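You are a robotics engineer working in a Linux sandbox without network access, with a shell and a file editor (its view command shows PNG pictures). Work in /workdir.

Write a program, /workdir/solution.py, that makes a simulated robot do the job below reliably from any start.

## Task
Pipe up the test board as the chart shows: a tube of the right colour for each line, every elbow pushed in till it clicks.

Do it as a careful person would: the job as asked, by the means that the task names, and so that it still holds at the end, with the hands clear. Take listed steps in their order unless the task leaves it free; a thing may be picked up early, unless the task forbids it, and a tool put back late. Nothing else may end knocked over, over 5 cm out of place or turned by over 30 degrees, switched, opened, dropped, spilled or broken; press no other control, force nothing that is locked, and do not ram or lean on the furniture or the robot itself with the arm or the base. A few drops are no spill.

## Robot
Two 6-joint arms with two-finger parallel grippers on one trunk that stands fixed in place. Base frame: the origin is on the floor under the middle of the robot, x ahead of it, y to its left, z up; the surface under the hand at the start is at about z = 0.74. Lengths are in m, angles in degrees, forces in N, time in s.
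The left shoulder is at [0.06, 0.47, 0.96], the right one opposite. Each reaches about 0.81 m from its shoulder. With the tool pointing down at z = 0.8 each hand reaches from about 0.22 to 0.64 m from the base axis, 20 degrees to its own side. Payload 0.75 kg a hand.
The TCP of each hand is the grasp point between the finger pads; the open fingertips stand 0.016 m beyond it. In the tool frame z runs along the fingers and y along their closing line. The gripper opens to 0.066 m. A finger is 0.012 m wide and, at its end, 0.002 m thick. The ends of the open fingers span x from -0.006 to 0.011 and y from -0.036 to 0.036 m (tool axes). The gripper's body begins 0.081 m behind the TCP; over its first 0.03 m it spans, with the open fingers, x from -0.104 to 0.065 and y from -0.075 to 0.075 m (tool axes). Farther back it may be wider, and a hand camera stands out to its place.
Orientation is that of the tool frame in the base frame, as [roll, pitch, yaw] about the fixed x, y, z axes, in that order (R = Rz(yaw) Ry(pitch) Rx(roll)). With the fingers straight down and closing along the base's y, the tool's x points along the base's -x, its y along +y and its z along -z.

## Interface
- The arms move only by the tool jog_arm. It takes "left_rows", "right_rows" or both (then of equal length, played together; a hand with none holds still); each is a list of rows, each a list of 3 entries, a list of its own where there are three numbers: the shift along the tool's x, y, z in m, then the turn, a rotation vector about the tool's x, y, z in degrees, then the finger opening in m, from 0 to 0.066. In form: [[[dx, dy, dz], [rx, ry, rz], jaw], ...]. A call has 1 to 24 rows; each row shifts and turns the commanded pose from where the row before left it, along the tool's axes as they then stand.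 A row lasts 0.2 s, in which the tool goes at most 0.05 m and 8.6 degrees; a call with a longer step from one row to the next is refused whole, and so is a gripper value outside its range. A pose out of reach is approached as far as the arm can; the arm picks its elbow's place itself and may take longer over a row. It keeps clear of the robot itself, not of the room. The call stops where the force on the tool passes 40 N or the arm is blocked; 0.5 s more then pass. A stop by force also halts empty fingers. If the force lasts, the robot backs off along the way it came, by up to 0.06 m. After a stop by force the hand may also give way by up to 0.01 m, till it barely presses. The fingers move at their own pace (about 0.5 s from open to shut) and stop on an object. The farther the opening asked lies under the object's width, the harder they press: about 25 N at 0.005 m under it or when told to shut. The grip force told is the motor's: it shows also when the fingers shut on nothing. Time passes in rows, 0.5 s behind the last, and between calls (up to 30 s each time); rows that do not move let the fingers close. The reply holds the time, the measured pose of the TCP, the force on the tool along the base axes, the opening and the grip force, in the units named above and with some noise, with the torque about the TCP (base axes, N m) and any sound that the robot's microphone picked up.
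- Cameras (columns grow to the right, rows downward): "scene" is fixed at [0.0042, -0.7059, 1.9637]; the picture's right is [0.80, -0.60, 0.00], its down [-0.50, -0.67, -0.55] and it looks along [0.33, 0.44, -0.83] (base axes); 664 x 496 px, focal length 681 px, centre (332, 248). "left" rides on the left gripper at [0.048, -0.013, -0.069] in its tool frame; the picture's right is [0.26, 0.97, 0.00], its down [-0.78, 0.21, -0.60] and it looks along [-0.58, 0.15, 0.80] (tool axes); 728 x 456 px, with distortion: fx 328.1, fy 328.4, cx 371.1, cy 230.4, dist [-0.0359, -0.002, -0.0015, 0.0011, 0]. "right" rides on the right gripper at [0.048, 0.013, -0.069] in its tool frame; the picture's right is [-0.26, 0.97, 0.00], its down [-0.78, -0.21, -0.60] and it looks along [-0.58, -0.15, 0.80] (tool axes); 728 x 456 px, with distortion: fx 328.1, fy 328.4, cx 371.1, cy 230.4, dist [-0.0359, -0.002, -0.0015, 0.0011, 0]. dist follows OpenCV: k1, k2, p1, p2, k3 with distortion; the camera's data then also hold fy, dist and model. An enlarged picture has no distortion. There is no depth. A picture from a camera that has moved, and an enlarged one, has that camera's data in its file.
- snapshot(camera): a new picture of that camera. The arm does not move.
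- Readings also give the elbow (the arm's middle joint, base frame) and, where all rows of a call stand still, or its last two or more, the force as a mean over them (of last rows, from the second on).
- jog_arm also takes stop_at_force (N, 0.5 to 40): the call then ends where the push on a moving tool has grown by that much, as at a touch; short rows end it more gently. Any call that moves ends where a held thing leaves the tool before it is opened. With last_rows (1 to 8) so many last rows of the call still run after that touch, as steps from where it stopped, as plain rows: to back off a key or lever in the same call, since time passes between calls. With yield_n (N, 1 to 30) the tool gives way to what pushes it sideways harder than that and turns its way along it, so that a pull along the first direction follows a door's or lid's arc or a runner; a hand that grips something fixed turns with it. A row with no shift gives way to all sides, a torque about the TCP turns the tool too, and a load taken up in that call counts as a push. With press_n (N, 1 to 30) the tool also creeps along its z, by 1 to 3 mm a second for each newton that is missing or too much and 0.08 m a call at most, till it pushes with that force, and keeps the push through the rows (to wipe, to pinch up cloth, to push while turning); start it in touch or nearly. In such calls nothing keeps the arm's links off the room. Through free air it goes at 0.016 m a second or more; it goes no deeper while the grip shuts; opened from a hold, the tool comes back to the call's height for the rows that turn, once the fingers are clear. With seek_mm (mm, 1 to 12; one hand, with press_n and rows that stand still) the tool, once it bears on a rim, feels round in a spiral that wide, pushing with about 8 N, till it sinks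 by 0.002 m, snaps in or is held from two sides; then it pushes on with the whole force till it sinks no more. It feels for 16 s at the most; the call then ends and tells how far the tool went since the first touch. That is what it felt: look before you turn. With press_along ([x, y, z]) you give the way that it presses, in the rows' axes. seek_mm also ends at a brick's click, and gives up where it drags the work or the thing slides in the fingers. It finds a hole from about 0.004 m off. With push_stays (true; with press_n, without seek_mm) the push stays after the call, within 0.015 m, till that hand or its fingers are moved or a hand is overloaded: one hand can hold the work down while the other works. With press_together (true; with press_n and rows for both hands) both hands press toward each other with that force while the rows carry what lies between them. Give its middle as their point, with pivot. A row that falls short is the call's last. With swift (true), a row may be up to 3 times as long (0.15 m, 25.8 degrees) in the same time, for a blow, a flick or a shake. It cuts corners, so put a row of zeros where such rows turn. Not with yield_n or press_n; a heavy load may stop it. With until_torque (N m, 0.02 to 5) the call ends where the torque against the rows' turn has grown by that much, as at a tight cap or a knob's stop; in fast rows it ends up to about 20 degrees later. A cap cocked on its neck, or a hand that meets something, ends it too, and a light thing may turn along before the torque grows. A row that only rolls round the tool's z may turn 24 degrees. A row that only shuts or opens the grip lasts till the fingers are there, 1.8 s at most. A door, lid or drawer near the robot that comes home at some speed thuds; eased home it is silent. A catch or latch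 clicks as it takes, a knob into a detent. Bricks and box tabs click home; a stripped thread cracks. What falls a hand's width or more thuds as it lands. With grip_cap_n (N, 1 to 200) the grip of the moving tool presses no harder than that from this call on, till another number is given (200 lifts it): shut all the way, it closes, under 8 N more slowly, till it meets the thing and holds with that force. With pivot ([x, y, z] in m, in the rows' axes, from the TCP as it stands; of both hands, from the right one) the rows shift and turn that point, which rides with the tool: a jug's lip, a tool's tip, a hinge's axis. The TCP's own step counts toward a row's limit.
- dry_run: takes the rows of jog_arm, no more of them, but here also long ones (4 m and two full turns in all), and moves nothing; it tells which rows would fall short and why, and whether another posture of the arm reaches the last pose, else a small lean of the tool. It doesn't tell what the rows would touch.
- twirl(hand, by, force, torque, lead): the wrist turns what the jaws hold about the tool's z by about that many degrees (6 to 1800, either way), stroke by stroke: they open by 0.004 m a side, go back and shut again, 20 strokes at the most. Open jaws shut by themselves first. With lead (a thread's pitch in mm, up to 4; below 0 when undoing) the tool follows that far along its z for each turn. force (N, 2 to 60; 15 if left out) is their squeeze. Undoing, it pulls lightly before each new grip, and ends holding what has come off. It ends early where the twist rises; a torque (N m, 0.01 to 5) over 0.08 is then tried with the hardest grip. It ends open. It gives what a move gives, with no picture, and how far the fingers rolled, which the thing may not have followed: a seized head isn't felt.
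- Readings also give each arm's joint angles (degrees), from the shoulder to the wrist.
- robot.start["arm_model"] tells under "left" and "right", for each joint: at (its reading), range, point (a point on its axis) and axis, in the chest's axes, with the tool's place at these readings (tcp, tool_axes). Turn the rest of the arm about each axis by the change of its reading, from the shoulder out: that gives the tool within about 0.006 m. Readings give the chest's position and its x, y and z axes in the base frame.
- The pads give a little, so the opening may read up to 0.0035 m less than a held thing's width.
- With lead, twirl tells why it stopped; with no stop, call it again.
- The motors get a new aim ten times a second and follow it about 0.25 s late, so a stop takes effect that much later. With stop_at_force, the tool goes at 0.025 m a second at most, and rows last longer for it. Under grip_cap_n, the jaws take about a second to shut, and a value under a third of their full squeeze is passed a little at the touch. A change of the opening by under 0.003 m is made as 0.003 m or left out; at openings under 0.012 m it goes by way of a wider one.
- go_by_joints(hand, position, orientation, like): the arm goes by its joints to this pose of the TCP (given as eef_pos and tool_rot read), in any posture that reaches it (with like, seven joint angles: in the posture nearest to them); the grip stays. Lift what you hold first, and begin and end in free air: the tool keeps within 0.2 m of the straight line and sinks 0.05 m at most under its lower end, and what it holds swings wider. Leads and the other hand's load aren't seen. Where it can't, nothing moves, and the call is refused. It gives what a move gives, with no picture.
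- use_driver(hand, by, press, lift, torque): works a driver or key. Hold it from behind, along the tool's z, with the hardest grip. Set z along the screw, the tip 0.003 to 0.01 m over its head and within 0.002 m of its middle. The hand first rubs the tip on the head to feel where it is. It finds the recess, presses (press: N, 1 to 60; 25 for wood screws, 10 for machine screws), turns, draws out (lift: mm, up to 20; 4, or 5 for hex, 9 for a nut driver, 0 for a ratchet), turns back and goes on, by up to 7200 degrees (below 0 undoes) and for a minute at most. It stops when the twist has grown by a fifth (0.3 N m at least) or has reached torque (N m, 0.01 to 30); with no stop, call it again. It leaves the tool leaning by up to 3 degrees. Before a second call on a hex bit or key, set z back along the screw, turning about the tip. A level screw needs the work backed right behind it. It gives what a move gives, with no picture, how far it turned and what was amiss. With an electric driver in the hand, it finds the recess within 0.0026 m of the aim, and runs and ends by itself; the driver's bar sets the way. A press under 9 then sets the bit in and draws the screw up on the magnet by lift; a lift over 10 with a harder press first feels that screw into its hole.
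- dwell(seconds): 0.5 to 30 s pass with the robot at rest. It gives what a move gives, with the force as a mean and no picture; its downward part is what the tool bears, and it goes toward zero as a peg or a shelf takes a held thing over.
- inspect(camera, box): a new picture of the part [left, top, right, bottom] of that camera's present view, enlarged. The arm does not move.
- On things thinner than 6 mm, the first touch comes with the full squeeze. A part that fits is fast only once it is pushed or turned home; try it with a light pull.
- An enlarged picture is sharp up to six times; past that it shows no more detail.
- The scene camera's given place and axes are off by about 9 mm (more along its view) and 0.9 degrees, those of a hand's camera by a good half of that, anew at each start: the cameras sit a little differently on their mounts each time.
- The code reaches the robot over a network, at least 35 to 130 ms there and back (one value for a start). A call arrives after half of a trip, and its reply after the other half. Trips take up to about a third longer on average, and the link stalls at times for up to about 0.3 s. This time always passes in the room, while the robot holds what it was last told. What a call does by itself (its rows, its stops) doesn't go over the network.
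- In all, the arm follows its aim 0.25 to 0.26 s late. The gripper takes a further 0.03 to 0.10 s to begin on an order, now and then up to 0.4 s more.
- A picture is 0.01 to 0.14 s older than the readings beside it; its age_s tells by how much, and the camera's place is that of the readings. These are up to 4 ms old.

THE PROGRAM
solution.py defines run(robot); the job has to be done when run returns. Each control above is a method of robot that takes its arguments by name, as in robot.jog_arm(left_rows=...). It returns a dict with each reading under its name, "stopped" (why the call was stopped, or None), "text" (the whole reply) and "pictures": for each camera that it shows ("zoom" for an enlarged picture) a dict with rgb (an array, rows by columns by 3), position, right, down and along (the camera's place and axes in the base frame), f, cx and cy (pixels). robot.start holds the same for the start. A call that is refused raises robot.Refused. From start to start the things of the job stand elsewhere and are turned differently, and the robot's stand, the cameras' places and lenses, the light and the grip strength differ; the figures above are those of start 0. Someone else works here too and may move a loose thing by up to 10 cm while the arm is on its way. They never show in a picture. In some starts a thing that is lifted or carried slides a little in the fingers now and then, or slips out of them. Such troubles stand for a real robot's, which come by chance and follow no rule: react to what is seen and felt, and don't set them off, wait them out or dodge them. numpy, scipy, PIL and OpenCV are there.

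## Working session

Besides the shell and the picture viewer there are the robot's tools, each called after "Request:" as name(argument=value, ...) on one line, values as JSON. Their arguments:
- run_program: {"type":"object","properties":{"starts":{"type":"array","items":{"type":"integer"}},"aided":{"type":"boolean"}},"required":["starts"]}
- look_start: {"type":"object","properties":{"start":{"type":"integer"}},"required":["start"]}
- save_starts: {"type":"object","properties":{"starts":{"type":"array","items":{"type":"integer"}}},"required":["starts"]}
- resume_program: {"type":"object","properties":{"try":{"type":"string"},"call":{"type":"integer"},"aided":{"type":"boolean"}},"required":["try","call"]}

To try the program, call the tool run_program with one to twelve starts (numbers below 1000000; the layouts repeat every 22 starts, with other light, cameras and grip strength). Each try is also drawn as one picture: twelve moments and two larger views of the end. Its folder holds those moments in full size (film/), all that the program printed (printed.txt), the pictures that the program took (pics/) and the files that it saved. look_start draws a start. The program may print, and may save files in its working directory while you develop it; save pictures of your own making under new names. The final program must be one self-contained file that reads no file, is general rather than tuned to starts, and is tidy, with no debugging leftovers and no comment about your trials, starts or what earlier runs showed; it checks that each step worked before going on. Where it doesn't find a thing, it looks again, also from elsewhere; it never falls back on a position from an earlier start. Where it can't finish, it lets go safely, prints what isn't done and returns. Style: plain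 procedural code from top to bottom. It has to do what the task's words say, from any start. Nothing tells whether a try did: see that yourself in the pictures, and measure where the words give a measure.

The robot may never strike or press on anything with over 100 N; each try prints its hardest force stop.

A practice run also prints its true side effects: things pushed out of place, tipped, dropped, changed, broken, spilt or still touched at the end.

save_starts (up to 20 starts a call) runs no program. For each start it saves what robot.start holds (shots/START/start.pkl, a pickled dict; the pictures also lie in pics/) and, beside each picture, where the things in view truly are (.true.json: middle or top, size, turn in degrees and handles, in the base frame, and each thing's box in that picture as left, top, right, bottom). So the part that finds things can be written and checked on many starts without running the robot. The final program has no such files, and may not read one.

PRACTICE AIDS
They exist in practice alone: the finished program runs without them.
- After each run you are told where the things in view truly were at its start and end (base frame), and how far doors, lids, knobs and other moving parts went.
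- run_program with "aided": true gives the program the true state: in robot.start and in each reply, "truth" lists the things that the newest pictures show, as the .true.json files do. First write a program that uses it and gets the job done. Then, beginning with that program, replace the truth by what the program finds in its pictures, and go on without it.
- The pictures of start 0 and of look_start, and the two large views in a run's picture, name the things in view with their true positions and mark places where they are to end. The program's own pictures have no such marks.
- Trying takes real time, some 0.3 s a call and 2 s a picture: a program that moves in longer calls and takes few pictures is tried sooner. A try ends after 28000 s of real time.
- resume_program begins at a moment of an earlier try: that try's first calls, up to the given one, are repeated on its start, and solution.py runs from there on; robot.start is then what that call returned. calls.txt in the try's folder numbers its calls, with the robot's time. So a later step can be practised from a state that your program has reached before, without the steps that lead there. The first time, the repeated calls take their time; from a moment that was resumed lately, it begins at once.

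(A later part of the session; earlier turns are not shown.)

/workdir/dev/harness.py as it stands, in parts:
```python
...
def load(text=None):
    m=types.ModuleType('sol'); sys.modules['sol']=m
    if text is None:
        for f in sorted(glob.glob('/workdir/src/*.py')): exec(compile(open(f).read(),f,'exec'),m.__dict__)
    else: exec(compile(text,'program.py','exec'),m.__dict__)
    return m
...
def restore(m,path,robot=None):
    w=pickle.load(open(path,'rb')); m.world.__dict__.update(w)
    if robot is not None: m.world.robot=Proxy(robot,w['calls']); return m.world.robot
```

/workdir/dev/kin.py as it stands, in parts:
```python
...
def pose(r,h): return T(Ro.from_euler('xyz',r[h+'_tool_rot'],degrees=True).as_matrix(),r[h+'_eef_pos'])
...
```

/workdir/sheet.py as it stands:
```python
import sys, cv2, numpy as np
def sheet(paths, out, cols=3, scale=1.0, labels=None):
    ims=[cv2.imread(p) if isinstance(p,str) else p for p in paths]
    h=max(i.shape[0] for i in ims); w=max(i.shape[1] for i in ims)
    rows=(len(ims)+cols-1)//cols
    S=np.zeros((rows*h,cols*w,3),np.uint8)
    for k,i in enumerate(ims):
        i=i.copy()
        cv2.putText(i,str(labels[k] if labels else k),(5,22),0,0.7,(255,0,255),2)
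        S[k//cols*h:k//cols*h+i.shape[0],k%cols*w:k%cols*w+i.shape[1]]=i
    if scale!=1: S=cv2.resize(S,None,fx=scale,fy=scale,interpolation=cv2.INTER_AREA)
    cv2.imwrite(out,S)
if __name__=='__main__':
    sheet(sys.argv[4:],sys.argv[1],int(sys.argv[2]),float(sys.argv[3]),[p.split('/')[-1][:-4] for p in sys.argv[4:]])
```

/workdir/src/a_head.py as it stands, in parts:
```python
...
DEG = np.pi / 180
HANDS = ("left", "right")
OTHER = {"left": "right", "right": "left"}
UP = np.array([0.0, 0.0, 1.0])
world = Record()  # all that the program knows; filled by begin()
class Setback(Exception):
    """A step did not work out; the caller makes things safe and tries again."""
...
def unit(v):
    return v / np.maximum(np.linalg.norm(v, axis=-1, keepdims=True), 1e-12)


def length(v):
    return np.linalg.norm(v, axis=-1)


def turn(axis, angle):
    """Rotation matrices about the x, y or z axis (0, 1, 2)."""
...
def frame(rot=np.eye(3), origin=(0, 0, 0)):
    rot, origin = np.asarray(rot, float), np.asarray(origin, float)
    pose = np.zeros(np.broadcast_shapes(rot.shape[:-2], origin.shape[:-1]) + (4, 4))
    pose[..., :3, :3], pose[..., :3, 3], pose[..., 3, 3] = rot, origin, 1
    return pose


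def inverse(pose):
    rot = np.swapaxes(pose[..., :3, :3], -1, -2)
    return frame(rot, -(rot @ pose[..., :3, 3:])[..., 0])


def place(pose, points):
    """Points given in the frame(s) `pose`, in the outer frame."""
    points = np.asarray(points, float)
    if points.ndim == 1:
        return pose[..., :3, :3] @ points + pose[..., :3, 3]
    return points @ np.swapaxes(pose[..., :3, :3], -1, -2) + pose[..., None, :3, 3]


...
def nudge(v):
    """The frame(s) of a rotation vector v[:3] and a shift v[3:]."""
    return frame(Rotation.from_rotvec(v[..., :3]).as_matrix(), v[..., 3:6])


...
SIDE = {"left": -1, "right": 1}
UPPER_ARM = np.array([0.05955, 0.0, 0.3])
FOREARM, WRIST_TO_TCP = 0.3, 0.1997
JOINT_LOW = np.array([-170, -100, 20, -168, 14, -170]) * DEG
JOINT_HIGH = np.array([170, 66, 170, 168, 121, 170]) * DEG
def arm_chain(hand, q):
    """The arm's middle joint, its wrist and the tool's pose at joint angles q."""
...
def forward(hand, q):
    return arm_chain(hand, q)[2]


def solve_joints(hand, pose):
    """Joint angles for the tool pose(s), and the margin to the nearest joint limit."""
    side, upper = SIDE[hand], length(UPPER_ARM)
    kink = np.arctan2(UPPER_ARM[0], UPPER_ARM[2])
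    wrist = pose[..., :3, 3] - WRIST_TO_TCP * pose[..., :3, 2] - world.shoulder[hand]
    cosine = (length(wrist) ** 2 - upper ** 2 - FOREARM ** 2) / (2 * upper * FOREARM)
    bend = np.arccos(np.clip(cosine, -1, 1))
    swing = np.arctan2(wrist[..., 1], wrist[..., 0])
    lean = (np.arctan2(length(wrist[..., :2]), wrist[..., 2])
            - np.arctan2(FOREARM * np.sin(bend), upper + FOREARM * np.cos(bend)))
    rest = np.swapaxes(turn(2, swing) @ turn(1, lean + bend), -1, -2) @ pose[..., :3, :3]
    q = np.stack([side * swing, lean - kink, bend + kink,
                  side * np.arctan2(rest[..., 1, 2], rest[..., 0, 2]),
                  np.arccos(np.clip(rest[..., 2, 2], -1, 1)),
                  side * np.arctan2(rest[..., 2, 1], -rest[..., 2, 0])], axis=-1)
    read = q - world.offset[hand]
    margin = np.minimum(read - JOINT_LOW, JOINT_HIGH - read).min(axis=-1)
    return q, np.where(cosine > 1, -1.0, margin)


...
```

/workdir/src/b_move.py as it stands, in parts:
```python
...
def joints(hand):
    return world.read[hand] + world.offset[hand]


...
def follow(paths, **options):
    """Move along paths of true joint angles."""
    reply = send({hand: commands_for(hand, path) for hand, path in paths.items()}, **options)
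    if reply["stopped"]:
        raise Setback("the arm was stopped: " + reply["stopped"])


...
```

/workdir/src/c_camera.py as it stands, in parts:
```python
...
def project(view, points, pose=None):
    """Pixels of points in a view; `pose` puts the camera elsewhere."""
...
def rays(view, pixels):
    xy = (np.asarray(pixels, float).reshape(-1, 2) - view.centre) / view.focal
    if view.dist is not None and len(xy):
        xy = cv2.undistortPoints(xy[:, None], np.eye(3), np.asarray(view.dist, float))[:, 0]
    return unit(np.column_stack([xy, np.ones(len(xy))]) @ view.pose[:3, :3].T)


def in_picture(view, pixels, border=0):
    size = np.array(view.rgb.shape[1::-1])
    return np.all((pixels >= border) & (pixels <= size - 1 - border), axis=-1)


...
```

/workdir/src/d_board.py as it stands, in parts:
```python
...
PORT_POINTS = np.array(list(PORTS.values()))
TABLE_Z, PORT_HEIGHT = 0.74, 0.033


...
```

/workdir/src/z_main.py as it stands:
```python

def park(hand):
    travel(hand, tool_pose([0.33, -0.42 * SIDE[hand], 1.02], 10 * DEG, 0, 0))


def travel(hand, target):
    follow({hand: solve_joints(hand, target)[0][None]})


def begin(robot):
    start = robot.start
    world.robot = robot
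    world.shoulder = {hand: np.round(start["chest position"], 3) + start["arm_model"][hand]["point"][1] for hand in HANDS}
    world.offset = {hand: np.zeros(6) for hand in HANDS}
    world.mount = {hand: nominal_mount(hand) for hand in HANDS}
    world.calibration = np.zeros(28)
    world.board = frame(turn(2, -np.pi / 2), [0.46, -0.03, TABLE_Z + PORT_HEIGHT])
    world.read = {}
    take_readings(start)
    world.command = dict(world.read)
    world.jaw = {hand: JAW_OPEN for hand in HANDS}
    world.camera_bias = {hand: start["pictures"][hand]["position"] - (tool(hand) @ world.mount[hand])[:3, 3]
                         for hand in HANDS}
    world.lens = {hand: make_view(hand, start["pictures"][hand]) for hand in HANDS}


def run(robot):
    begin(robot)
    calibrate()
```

View /workdir/tmp/a.png

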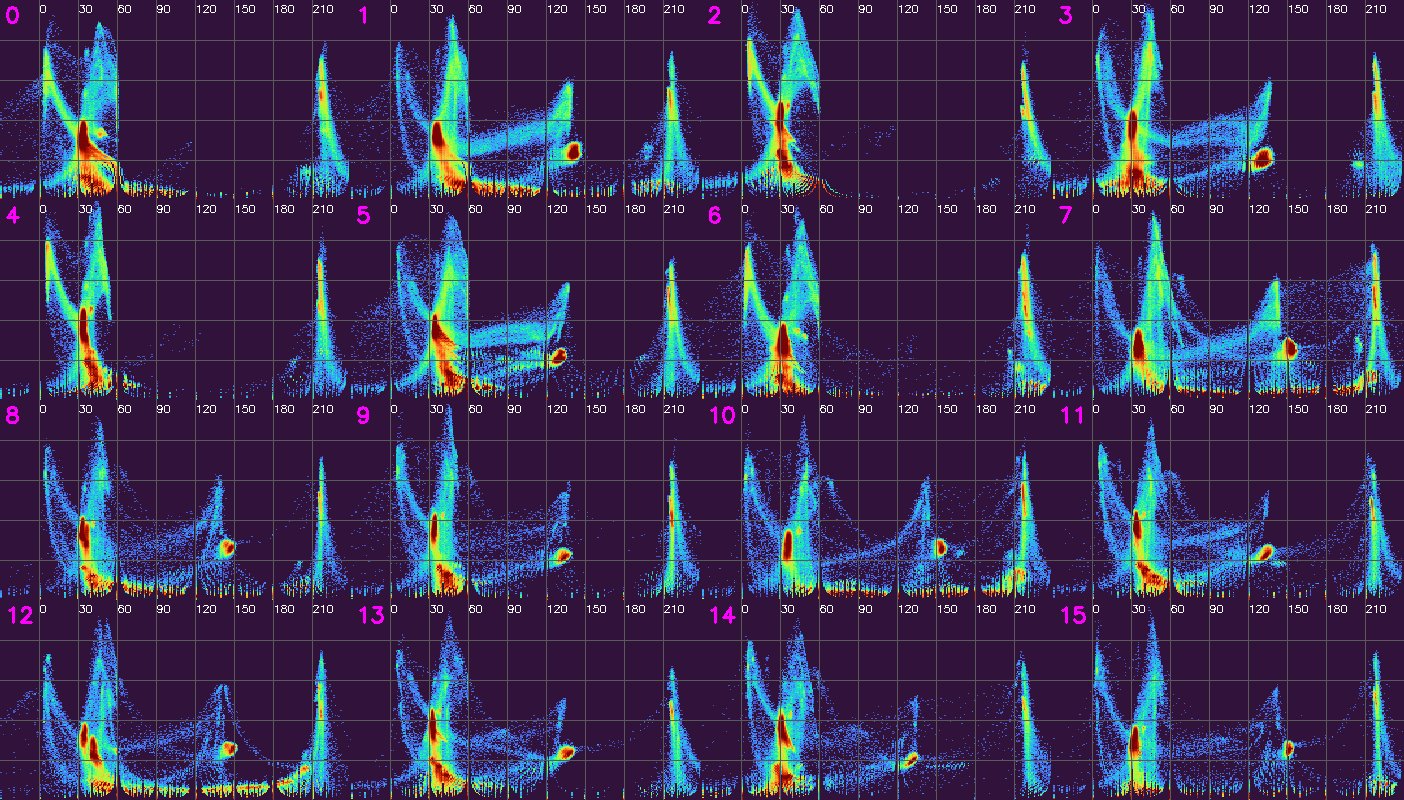

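```bash
cd /workdir; cat > src/e_elbow.py <<'E'


# ---------------------------------------------------------------- seeing elbows

# For each colour: middle and half width of its hues, and its least saturation.
COLOURS = {"red": (2, 14, 0.42), "yellow": (51, 12, 0.5), "green": (130, 30, 0.35), "blue": (217, 14, 0.33)}
# An elbow's frame has z along the stem and x along the arm. Its parts: axis, from, to, radius.
PLASTIC = [(2, -0.007, 0.018, 0.0065), (0, 0, 0.0155, 0.0058)]
STEEL = [(2, 0.018, 0.030, 0.003), (0, 0.0155, 0.0185, 0.00475)]
TUBE_END = [(0, 0.0185, 0.026, 0.002)]
STEM_TIP = np.array([0, 0, 0.030])
BULK = np.array([0.0032, 0, 0.004])  # the middle of its plastic


def hue_map(view):
    return cv2.cvtColor(cv2.GaussianBlur(view.rgb, (0, 0), 0.7).astype(np.float32) / 255, cv2.COLOR_RGB2HSV)


def has_colour(view, colour):
    hue, saturation, value = np.moveaxis(hue_map(view), 2, 0)
    middle, width, least = COLOURS[colour]
    return (np.abs((hue - middle + 180) % 360 - 180) < width) & (saturation > least) & (value > 0.2)


def depth_in(mask):
    """For each pixel, how far it lies inside a mask; negative outside."""
    mask = cv2.morphologyEx(mask.astype(np.uint8), cv2.MORPH_CLOSE, np.ones((3, 3)))
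    return cv2.distanceTransform(mask, cv2.DIST_L2, 5) - cv2.distanceTransform(1 - mask, cv2.DIST_L2, 5)


def sample(image, pixels):
    spots = np.float32(pixels).reshape(-1, 2)
    rows = -(-len(spots) // 1000)
    spots = np.resize(spots, (rows, 1000, 2))
    values = cv2.remap(image, spots, None, cv2.INTER_LINEAR, borderMode=cv2.BORDER_REPLICATE)
    return values.reshape(rows * 1000, -1)[:pixels.size // 2].reshape(pixels.shape[:-1] + image.shape[2:])


def pixel_size(view, points):
    return place(inverse(view.pose), points)[..., 2] / view.focal[0]


def ray_gaps(view, elbows, directions, parts):
    """By how much each ray of a view misses the parts of the elbow(s); negative if it hits."""
    eye = np.float32(place(inverse(elbows), view.pose[:3, 3]))[..., None]
    ray = np.float32(np.swapaxes(elbows[..., :3, :3], -1, -2)) @ np.float32(directions.T)
    gaps = []
    for axis, low, high, radius in parts:
        (o, p, q), (a, b, c) = ([v[..., (axis + k) % 3, :] for k in range(3)] for v in (eye, ray))
        across = np.sqrt(b * b + c * c) + 1e-6
        side = np.abs(p * c - q * b) / across
        end = (np.abs(o - a * (p * b + q * c) / across ** 2 - (low + high) / 2) - (high - low) / 2) * across
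        squash = np.abs(a) + 0.02
        cap = np.maximum(end, 0) / squash
        rim = np.sqrt(cap * cap + side * side) + 1e-9
        gaps.append(np.maximum((rim - radius) * rim / np.sqrt((cap / squash) ** 2 + side * side + 1e-18),
                               np.minimum(end - squash * radius, 0) - np.maximum(rim - radius, 0)))
    return np.min(gaps, axis=0)


def improve(poses, errors, slack, stiffness):
    """One robust Gauss-Newton step for each pose; `errors` gives the errors of a stack of poses."""
    probes = np.vstack([np.zeros(6), np.diag([0.01] * 3 + [0.0001] * 3)])
    error = errors(poses[:, None] @ nudge(probes))
    slope = (error[:, 1:] - error[:, :1]) / probes[1:].sum(axis=1)[:, None]
    weighted = slope / (1 + (error[:, :1] / slack) ** 2)
    step = np.linalg.solve(weighted @ np.swapaxes(slope, 1, 2) + np.diag(stiffness),
                           -weighted @ error[:, 0, :, None])[..., 0]
    return poses @ nudge(step), np.log1p((error[:, 0] / slack) ** 2).mean(axis=1)


def match_elbow(views, colour, guesses):
    """Of many guesses at an elbow's pose, the one that grows into the best match with the pictures."""
    middle = place(guesses, BULK).mean(axis=0)
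    disc = np.mgrid[-0.024:0.024:0.0018, -0.024:0.024:0.0018].reshape(2, -1).T
    disc = disc[length(disc) < 0.024]
    patches = []
    for view in views:
        scale = pixel_size(view, middle)
        pixels = project(view, middle) + disc / scale
        pixels = pixels[in_picture(view, pixels)]
        lit = sample(hue_map(view)[..., 2], pixels) > 0.25
        patches.append((view, rays(view, pixels), -scale * sample(depth_in(has_colour(view, colour)), pixels),
                        np.where(lit, 1, 0.3)))

    for blur, keep in zip([0.003] * 4 + [0.002] * 2 + [0.0012] * 3, (96, 48, 24, 16, 12, 8, 6, 4, 1)):
        def errors(poses):
            return np.concatenate([
                weight * (np.tanh(ray_gaps(view, poses, directions, PLASTIC + TUBE_END) / blur) - np.tanh(gaps / blur))
                for view, directions, gaps, weight in patches], axis=-1)
        guesses, cost = improve(guesses, errors, 1.0, [8] * 3 + [1e5] * 3)
        guesses = guesses[np.argsort(cost)[:keep]]
    return guesses[0], cost.min()


def skin(parts):
    """Points all over the parts' round faces."""
    angle = np.arange(0, 360, 10) * DEG
    return np.concatenate([np.roll(np.column_stack([np.full(36, at), radius * np.cos(angle), radius * np.sin(angle)]), axis, axis=1)
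                           for axis, low, high, radius in parts for at in np.linspace(low, high, int((high - low) / 0.001) + 1)])


def find_edges(view, elbow, colour, reach):
    """Rays through the picture's edges near the outline of an elbow, and the share of it that shows."""
    points = np.vstack([skin(PLASTIC), skin(STEEL)])
    pixels = project(view, place(elbow, points))
    gap, right, down = (ray_gaps(view, elbow, rays(view, pixels + step), PLASTIC + STEEL) for step in ((0, 0), (1, 0), (0, 1)))
    outer = (gap > -0.00004) & in_picture(view, pixels, 2)
    plastic = (np.arange(len(points)) < len(skin(PLASTIC)))[outer]
    normals = unit(np.column_stack([right - gap, down - gap])[outer]) / pixel_size(view, elbow[:3, 3])
    offsets = np.linspace(-reach, reach, 25)

    def profile(image, shift):
        return sample(image, pixels[outer][:, None] + (offsets + shift)[:, None] * normals[:, None])

    image, mask = cv2.GaussianBlur(view.rgb.astype(np.float32), (0, 0), 0.8), np.float32(has_colour(view, colour))
    contrast = length(profile(image, 0.0002) - profile(image, -0.0002))
    inside = np.maximum(profile(mask, -0.001), profile(mask, -0.002))
    contrast *= np.where(plastic[:, None], inside, 1 - inside) * (1 - profile(mask, 0.0005))
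    best = (contrast * np.exp(-0.5 * (offsets / reach) ** 2)).argmax(axis=1)
    found = (contrast.max(axis=1) > 12) & (best > 0) & (best < 24)
    return rays(view, (pixels[outer] + offsets[best, None] * normals)[found]), found.mean() if len(found) else 0


def sharpen_elbow(views, colour, elbow, stiffness=(1e-5,) * 3 + (0.05,) * 3):
    """An elbow's pose fitted to the edges in the pictures, and the share of its outline that fits."""
    for reach in (0.002, 0.0015, 0.001, 0.0007):
        edges = [find_edges(view, elbow, colour, reach) for view in views]

        def errors(poses):
            return np.concatenate([ray_gaps(view, poses, directions, PLASTIC + STEEL)
                                   for view, (directions, _) in zip(views, edges)], axis=-1)
        for _ in range(3):
            elbow = improve(elbow[None], errors, reach / 4, stiffness)[0][0]
    return elbow, np.mean([share for _, share in edges]) * np.mean(np.abs(errors(elbow)) < 0.0004)


def any_way_round(middle):
    """Guesses at the pose of an elbow of which only the place is known."""
    rot = Rotation.random(200, random_state=0).as_matrix()
    return frame(rot, middle - rot @ BULK)
E
cat > dev/draw.py <<'E'
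import cv2,numpy as np,sys
def overlay(v,E,size=300,rad=0.03):
    m=sys.modules['sol']
    c=m.project(v,m.place(E,[0.004,0,0.009])); s=rad/m.pixel_size(v,E[:3,3]); 
    g=np.linspace(-s,s,size); px=np.stack(np.meshgrid(g,g),-1)+c
    im=cv2.remap(v.rgb,np.float32(px),None,cv2.INTER_LINEAR)[...,::-1].copy(); d=m.rays(v,px.reshape(-1,2))
    for ps,col in((m.PLASTIC,(255,0,255)),(m.STEEL,(255,255,0))):
        k=(m.ray_gaps(v,E,d,ps)<0).reshape(size,size).astype(np.uint8); cv2.drawContours(im,cv2.findContours(k,cv2.RETR_LIST,cv2.CHAIN_APPROX_NONE)[0],-1,col,1)
    return im
E
cat > tmp/fit1.py <<'E'
import pickle,sys,cv2
sys.path.insert(0,'/workdir/dev'); sys.path.insert(0,'/workdir')
from harness import *
from sheet import sheet
from draw import *
from scipy.optimize import least_squares
m=load(); restore(m,'/workdir/runs/009_start3/end.pkl'); globals().update({k:v for k,v in m.__dict__.items() if not k.startswith('__')})
out=pickle.load(open('runs/009_start3/el.pkl','rb'))
vs=[out[0][1],out[1][1]]
t=time.time(); E,c=match_elbow(vs,'yellow',any_way_round(np.array([0.3986,-0.1168,1.077]))); print(time.time()-t,c,E)
t=time.time(); E,c=sharpen_elbow(vs,'yellow',E); print(time.time()-t,c,E)
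sets=[(vs,E)]
o2=pickle.load(open('runs/010_start3/el.pkl','rb'))
for i in (0,):
    v=o2[i][0]; E2,c=match_elbow([v],'yellow',any_way_round(place(o2[i][1],[-0.036,0,0.022]))); E2,c2=sharpen_elbow([v],'yellow',E2); print(c,c2,E2); sets.append(([v],E2))
def parts(p): return [(2,-p[0],p[1],p[2]),(0,0,p[3],p[4])],[(2,p[1],p[5],p[6]),(0,p[3],p[7],p[8])]
p=np.array([7,18,6.5,15.5,5.8,30,3,18.5,4.75])/1000
for it in range(4):
    ed=[[find_edges(v,E,'yellow',0.001)[0] for v in vs] for vs,E in sets]
    def res(x):
        P=sum(parts(p+x[:9]),[]); return np.concatenate([ray_gaps(v,E@nudge(x[9+6*k:15+6*k]),d,P) for k,(vs,E) in enumerate(sets) for v,d in zip(vs,ed[k])]).astype(float)*1000
    def jac(x):
        h=np.array([1e-4]*9+([0.01]*3+[1e-4]*3)*len(sets)); return np.array([(res(x+h[i]*np.eye(len(x))[i])-res(x-h[i]*np.eye(len(x))[i]))/2/h[i] for i in range(len(x))]).T
    s=least_squares(res,np.zeros(9+6*len(sets)),jac,loss='cauchy',f_scale=0.15,x_scale='jac'); p=p+s.x[:9]; sets=[(vs,E@nudge(s.x[9+6*k:15+6*k])) for k,(vs,E) in enumerate(sets)]
    m.PLASTIC,m.STEEL=parts(p); print(p*1000,np.median(np.abs(s.fun)))
sheet([overlay(v,E,450,0.024) for vs,E in sets for v in vs],'tmp/a.png',3,1)
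E
python3 tmp/fit1.py
```

```text
Shell command timed out.
Tool interaction exceeded 880.0 seconds.
```

View /workdir/tmp/a.png

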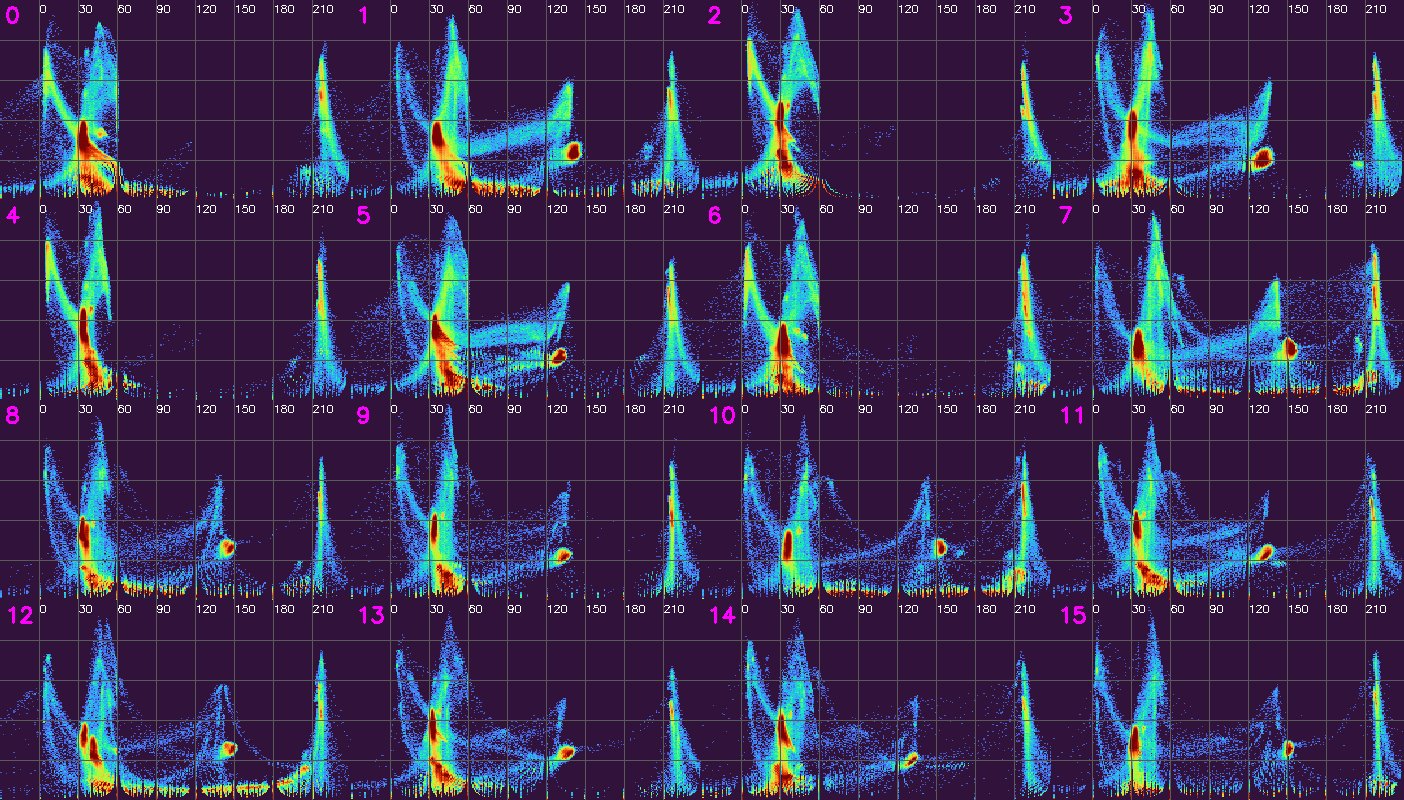

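```bash

```

```text
(no output)
```

```bash
cd /workdir; pkill -f fit1.py; free -m; ls src; sed -i "s/loss='cauchy',f_scale=0.15,x_scale='jac')/loss='cauchy',f_scale=0.15,x_scale='jac',max_nfev=15)/" tmp/fit1.py; (ulimit -v 2000000; OMP_NUM_THREADS=1 OPENBLAS_NUM_THREADS=1 timeout 60 python3 -u tmp/fit1.py 2>&1 | tail -30)
```

```text
               total        used        free      shared  buff/cache   available
Mem:            3984         273        3801          13          67        3711
Swap:              0           0           0
a_head.py
b_move.py
c_camera.py
d_board.py
e_elbow.py
z_main.py
0.3638336658477783 0.0673015909900081 [[ 0.0634 -0.998   0.      0.3979]
 [-0.958  -0.0609 -0.2801 -0.1113]
 [ 0.2795  0.0177 -0.96    1.0771]
 [ 0.      0.      0.      1.    ]]
0.10032415390014648 0.9026915113871636 [[ 0.0755 -0.9953 -0.06    0.3977]
 [-0.9696 -0.0593 -0.2375 -0.1109]
 [ 0.2328  0.0761 -0.9695  1.0779]
 [ 0.      0.      0.      1.    ]]
0.0892094720555514 0.8412698412698413 [[-0.6777  0.1866 -0.7112  0.529 ]
 [-0.7131  0.0691  0.6976 -0.1401]
 [ 0.1793  0.98    0.0862  0.808 ]
 [ 0.      0.      0.      1.    ]]
[ 5.6076 16.3079  6.5154 15.8831  5.5753 28.7998  2.9845 18.0183  5.2515] 0.04745119157167625
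[      5.6577      16.5248       6.4962      16.0676       5.5438      28.8324       2.9769 5370742.0102       4.962 ] 0.04271560284315765
Traceback (most recent call last):
  File "/workdir/tmp/fit1.py", line 19, in <module>
    ed=[[find_edges(v,E,'yellow',0.001)[0] for v in vs] for vs,E in sets]
         ~~~~~~~~~~^^^^^^^^^^^^^^^^^^^^
  File "/workdir/src/e_elbow.py", line 105, in find_edges
    points = np.vstack([skin(PLASTIC), skin(STEEL)])
                                       ~~~~^^^^^^^
  File "/workdir/src/e_elbow.py", line 99, in skin
    return np.concatenate([np.roll(np.column_stack([np.full(36, at), radius * np.cos(angle), radius * np.sin(angle)]), axis, axis=1)
                           ~~~~~~~^^^^^^^^^^^^^^^^^^^^^^^^^^^^^^^^^^^^^^^^^^^^^^^^^^^^^^^^^^^^^^^^^^^^^^^^^^^^^^^^^^^^^^^^^^^^^^^^^^
numpy._core._exceptions._ArrayMemoryError: Unable to allocate 864 bytes for an array with shape (36, 3) and data type float64
```

```bash
cd /workdir; cat > dev/py <<'E'
#!/bin/bash
ulimit -v 2500000; OMP_NUM_THREADS=1 OPENBLAS_NUM_THREADS=1 PYTHONPATH=/workdir/dev:/workdir timeout ${T:-300} python3 -u "$@" 2>&1
E
chmod +x dev/py; python3 - <<'E'
s=open('tmp/fit1.py').read()
s=s.replace("P=sum(parts(p+x[:9]),[]); return np.concatenate([","P=sum(parts(p+x[:9]),[]); return np.concatenate([x[:9]*0.1]+[").replace("f_scale=0.15,","f_scale=0.15,bounds=(-np.r_[[0.001]*9,[1]*12],np.r_[[0.001]*9,[1]*12]),")
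open('tmp/fit1.py','w').write(s)
E
dev/py tmp/fit1.py | tail -4
```

```text
Traceback (most recent call last):
  File "/workdir/tmp/fit1.py", line 1, in <module>
    import pickle,sys,cv2
ModuleNotFoundError: No module named 'cv2'
```

View /workdir/tmp/a.png

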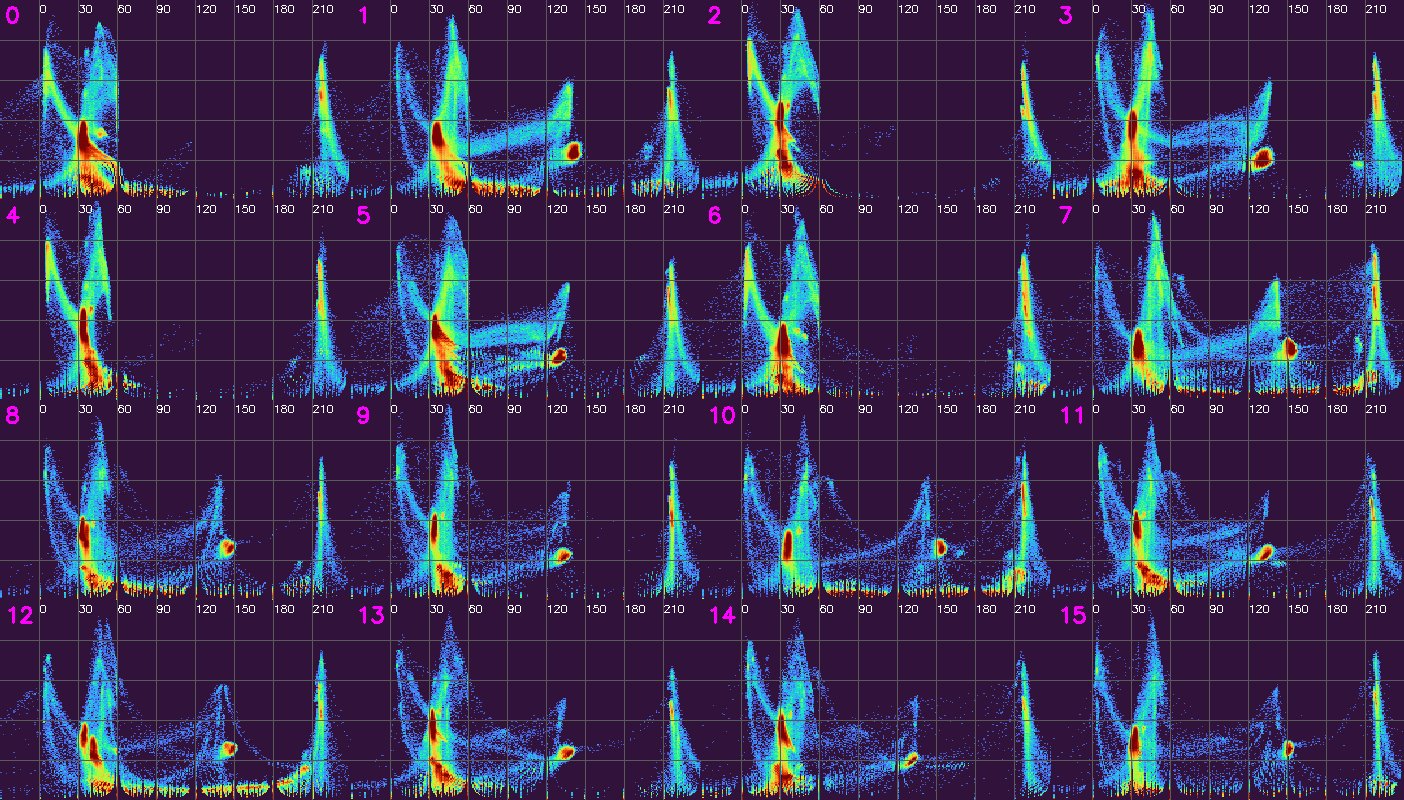

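```bash
cd /workdir; sed -i 's#PYTHONPATH=/workdir/dev:/workdir#PYTHONPATH=/workdir/dev:/workdir:$PYTHONPATH#; s#^ulimit#rm -f /workdir/tmp/a.png; ulimit#' dev/py; dev/py tmp/fit1.py | tail -4
```

```text
[ 6.     17.      6.5061 15.8339  5.577  29.      2.9654 18.0976  5.2281] 0.05201862254180772
[ 5.5546 16.3262  6.5069 16.0254  5.5467 28.8521  2.9657 19.0976  4.9637] 0.042152356599727776
[ 5.5826 16.7289  6.4966 16.152   5.5237 28.8531  2.9712 19.0195  4.7796] 0.04481719886283937
[ 5.4189 16.1998  6.4885 15.978   5.535  28.5072  3.0221 19.0082  4.8361] 0.051116128610070956
```

View /workdir/tmp/a.png

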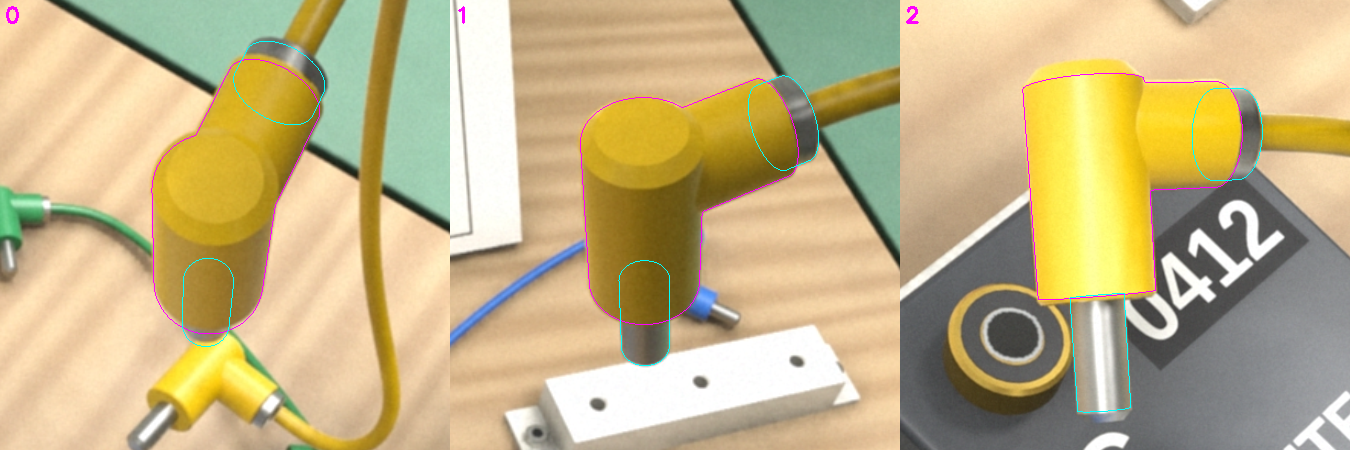

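```bash
cd /workdir; python3 - <<'E'
s=open('src/e_elbow.py').read()
s=s.replace('''PLASTIC = [(2, -0.007, 0.018, 0.0065), (0, 0, 0.0155, 0.0058)]
STEEL = [(2, 0.018, 0.030, 0.003), (0, 0.0155, 0.0185, 0.00475)]
TUBE_END = [(0, 0.0185, 0.026, 0.002)]
''','''PLASTIC = [(2, -0.0057, 0.0166, 0.0065), (2, -0.007, 0.017, 0.0053), (0, 0, 0.0165, 0.0055)]
STEEL = [(2, 0.017, 0.0292, 0.003), (2, 0.029, 0.030, 0.0024), (0, 0.0165, 0.019, 0.0048)]
COLOURED = [(2, -0.0063, 0.0165, 0.0062), (0, 0, 0.0163, 0.0053), (0, 0.019, 0.026, 0.002)]
''').replace('PLASTIC + TUBE_END','COLOURED')
open('src/e_elbow.py','w').write(s)
E
cat > src/b_room.py <<'E'


# ---------------------------------------------------------------- keeping clear

TABLE_Z, PORT_HEIGHT = 0.74, 0.033
TIP = 0.016  # from the tool's point to the fingertips


def hand_balls(hand, jaw):
    """Balls (x, y, z, radius) in the tool's frame that fill the gripper; the fingers come first."""
    balls = []
    for z in (14.6, 11, 6, 0, -8, -18, -31, -46, -64):
        half, radius = min(6 + 0.3 * (16 - z), 25), min(1 + 0.22 * (16 - z), 15)
        balls += [(x, side * (jaw * 500 + radius), z, radius) for side in (-1, 1)
                  for x in np.linspace(radius - half, half - radius, int(0.7 * half / radius) + 1 + (z < 0))]
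    balls += [(x, y, -95, 19) for x in (-6, 14) for y in (-61, -30, 0, 30, 61)]
    balls += [(52, 13 * SIDE[hand], -75, 15), (-82, -10, -111, 28), (-82, 10, -111, 28), (-48, 0, -118, 22),
              (0, 0, -125, 30), (0, 0, -160, 40), (0, 0, -200, 40)]
    return np.array(balls) / 1000


def arm_balls(hand, q, jaw=None):
    """Middles and radii of the balls that fill a hand and its forearm."""
    middle, wrist, pose = arm_chain(hand, q)
    balls = hand_balls(hand, world.jaw[hand] if jaw is None else jaw)
    forearm = wrist[..., None, :] + np.linspace(0.15, 1, 6)[:, None] * (middle - wrist)[..., None, :]
    return np.concatenate([place(pose, balls[:, :3]), forearm], axis=-2), np.append(balls[:, 3], [0.04] * 6)


def ball_gaps(first, second):
    """The least gap between two sets of balls."""
    a, b = np.float32(first[0] - [0.45, 0, 0.9]), np.float32(second[0] - [0.45, 0, 0.9])
    squares = (a * a).sum(-1)[..., None] + (b * b).sum(-1)[..., None, :] - 2 * a @ np.swapaxes(b, -1, -2)
    return (np.sqrt(np.maximum(squares, 0)) - np.float32(first[1][:, None] + second[1])).min(axis=(-2, -1))


def box_distance(points, low, high):
    return length(np.maximum(np.maximum(np.asarray(low) - points, points - high), 0))


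def room_distance(points):
    """How far points are from the table and from all that stands on it."""
    local = place(inverse(world.board), points.reshape(-1, 3)).reshape(points.shape)
    behind = (points[..., 0] - 0.66 - 0.35 * (points[..., 2] - TABLE_Z))
    return np.minimum.reduce([points[..., 2] - TABLE_Z, box_distance(local, (-0.145, -0.105, -1), (0.145, 0.105, 0)),
                              np.maximum(-behind, points[..., 2] - 1.03)])


def room_gaps(balls):
    return (room_distance(balls[0]) - balls[1]).min(axis=-1)


def gaps_at(postures, jaws={}):
    """The least gap of the arms to the room and to one another; an arm not named stays as it is."""
    balls = {hand: arm_balls(hand, postures.get(hand, joints(hand)), jaws.get(hand)) for hand in HANDS}
    gaps = ball_gaps(balls["left"], balls["right"])
    for hand in postures:
        gaps = np.minimum(gaps, room_gaps(balls[hand]))
    return gaps


def reach_with_wrist(hand, points, wrists):
    """Joint angles that bring the tool to points with the wrist's three angles given."""
    upper, kink = length(UPPER_ARM), np.arctan2(UPPER_ARM[0], UPPER_ARM[2])
    fore = FOREARM * UP + WRIST_TO_TCP * (turn(2, SIDE[hand] * wrists[..., 0]) @ turn(1, wrists[..., 1]))[..., 2]
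    span, crook = length(fore[..., ::2]), np.arctan2(fore[..., 0], fore[..., 2])
    x, y, z = np.moveaxis(points - world.shoulder[hand], -1, 0)
    out = np.sqrt(np.maximum(x * x + y * y - fore[..., 1] ** 2, 1e-6))
    bend = np.arccos(np.clip((out * out + z * z - upper ** 2 - span ** 2) / (2 * upper * span), -1, 1))
    lean = np.arctan2(out, z) - np.arctan2(span * np.sin(bend), upper + span * np.cos(bend))
    swing = np.arctan2(y, x) - np.arctan2(fore[..., 1], out)
    return np.concatenate([np.stack([SIDE[hand] * swing, lean - kink, bend + kink - crook], axis=-1), wrists], axis=-1)


def leg(starts, ends):
    """Paths on which the tools go straight while the wrists turn evenly."""
    spans = {hand: [np.append(forward(hand, q)[:3, 3], q[3:]) for q in (starts[hand], ends[hand])] for hand in ends}
    count = max(length(b[:3] - a[:3]) / 0.015 + np.abs(b[3:] - a[3:]).max() / (7 * DEG) for a, b in spans.values())
    lines = {hand: np.linspace(a, b, int(count) + 2) for hand, (a, b) in spans.items()}
    return {hand: reach_with_wrist(hand, line[:, :3], line[:, 3:]) for hand, line in lines.items()}


def plan_route(goals, room=0.015):
    """Paths to goal postures that keep clear of everything, by way of a third posture if need be."""
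    starts = {hand: joints(hand) for hand in goals}

    def slack(paths):
        margin = np.min([joint_margin(hand, path) for hand, path in paths.items()], axis=0)
        return np.array([gaps_at(paths) - room, load_slack(paths), 0.1 * margin])

    first, last = (slack({hand: q[None] for hand, q in postures.items()}) for postures in (starts, goals))

    def is_free(paths, low_start, low_end):
        values = slack(paths)
        steps = np.arange(values.shape[1])
        least = np.minimum(np.minimum(low_start + 0.002 * steps, low_end + 0.002 * steps[::-1]) - 0.002, 0)
        return np.all(values >= least)

    paths = leg(starts, goals)
    if is_free(paths, first, last):
        return paths
    for attempt in range(300):
        stray, share = min(0.2 + attempt / 80, 1.5), world.dice.choice([0, 1, world.dice.uniform(), world.dice.uniform()])
        together = world.dice.normal([0, 0, 0.05], 0.07, 3)
        via = {}
        for hand, path in paths.items():
            q = path[int(share * (len(path) - 1))]
            via[hand] = reach_with_wrist(hand, forward(hand, q)[:3, 3] + stray * (together + world.dice.normal(0, 0.04, 3)),
                                         q[3:] + stray * world.dice.normal(0, 0.5, 3))
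        if slack({hand: q[None] for hand, q in via.items()}).min() > 0:
            there, on = leg(starts, via), leg(via, goals)
            if is_free(there, first, 0) and is_free(on, 0, last):
                return {hand: np.vstack([there[hand], on[hand][1:]]) for hand in goals}
    return None


def load_slack(postures):
    """How far the tube in the hands is from being pulled taut, dragged or swept by the other arm."""
    points = {hand: forward(hand, postures.get(hand, joints(hand)))[..., :3, 3] for hand in HANDS}
    slack = np.ones(np.shape(next(iter(postures.values())))[:-1])
    holders = [hand for hand in HANDS if world.grip[hand]]
    if len(holders) == 2:
        return slack * (SPAN - length(points["left"] - points["right"]))
    if holders and world.anchor is not None:
        return slack * (SPAN - length(points[holders[0]] - world.anchor))
    if holders:
        hanging = points[holders[0]][..., None, :] + world.hanging, np.full(len(world.hanging), 0.02)
        free = OTHER[holders[0]]
        slack = slack * np.minimum(room_gaps(hanging), ball_gaps(hanging, arm_balls(free, postures.get(free, joints(free)))))
    return slack


SPAN = 0.19


def go(goals, **options):
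    """Move the arms to goal postures; False if no way was found."""
    paths = plan_route(goals)
    if paths:
        follow({hand: path[1:] for hand, path in paths.items()}, **options)
    return bool(paths)


def travel(hand, target, **options):
    q, margin = solve_joints(hand, target)
    if margin < -2 * DEG or not go({hand: q}, **options):
        raise Setback(f"the {hand} arm finds no free way")
E
python3 - <<'E'
s=open('/workdir/src/a_head.py').read()
s=s.replace('''    read = q - world.offset[hand]
    margin = np.minimum(read - JOINT_LOW, JOINT_HIGH - read).min(axis=-1)
    return q, np.where(cosine > 1, -1.0, margin)
''','''    return q, np.where(cosine > 1, -1.0, joint_margin(hand, q))


def joint_margin(hand, q):
    read = q - world.offset[hand]
    return np.minimum(read - JOINT_LOW, JOINT_HIGH - read).min(axis=-1)
''')
open('/workdir/src/a_head.py','w').write(s)
s=open('/workdir/src/d_board.py').read()
s=s.replace('TABLE_Z, PORT_HEIGHT = 0.74, 0.033\n','')
open('/workdir/src/d_board.py','w').write(s)
s=open('/workdir/src/z_main.py').read()
s=s.replace('''def travel(hand, target):
    follow({hand: solve_joints(hand, target)[0][None]})


''','').replace("    world.read = {}\n","""    world.read = {}
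    world.dice = np.random.default_rng(0)
    world.grip = {hand: None for hand in HANDS}
    world.anchor = None
""")
open('/workdir/src/z_main.py','w').write(s)
s=open('/workdir/dev/harness.py').read()
s=s.replace("w=pickle.load(open(path,'rb')); m.world.__dict__.update(w)","w=pickle.load(open(path,'rb')); m.world.__dict__.update(dict(dice=np.random.default_rng(0),grip={'left':None,'right':None},anchor=None)); m.world.__dict__.update(w)")
open('/workdir/dev/harness.py','w').write(s)
E
cat > tmp/balls.py <<'E'
from harness import *
from sheet import sheet
import cv2
m=load(); restore(m,'/workdir/runs/006_start3/calib.pkl'); globals().update({k:v for k,v in m.__dict__.items() if not k.startswith('__')})
out=pickle.load(open('runs/008_start3/grip.pkl','rb'))
ims=[]
for v,z,T,o in [out[i] for i in (0,1,3,5)]:
    im=(255*(v.rgb[...,::-1]/255)**0.55).astype(np.uint8).copy(); B=hand_balls('right',o)
    for b in B:
        p=place(T,b[:3]); cv2.circle(im,tuple(np.int32(project(v,p)*16)),int(16*b[3]/pixel_size(v,p)),(0,0,255),1,cv2.LINE_AA,4)
    ims.append(im[:380,130:600])
print(len(B))
q=np.random.default_rng(0).uniform(JOINT_LOW,JOINT_HIGH,(2000,6)); q[:,1]=np.abs(q[:,1])/3; q[:,0]/=3
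e=np.abs(reach_with_wrist('left',forward('left',q)[:,:3,3],q[:,3:])-q).max(1); print((e<1e-6).mean())
sheet(ims,'tmp/a.png',2,1.2)
E
dev/py tmp/balls.py
```

```text
69
0.958
```

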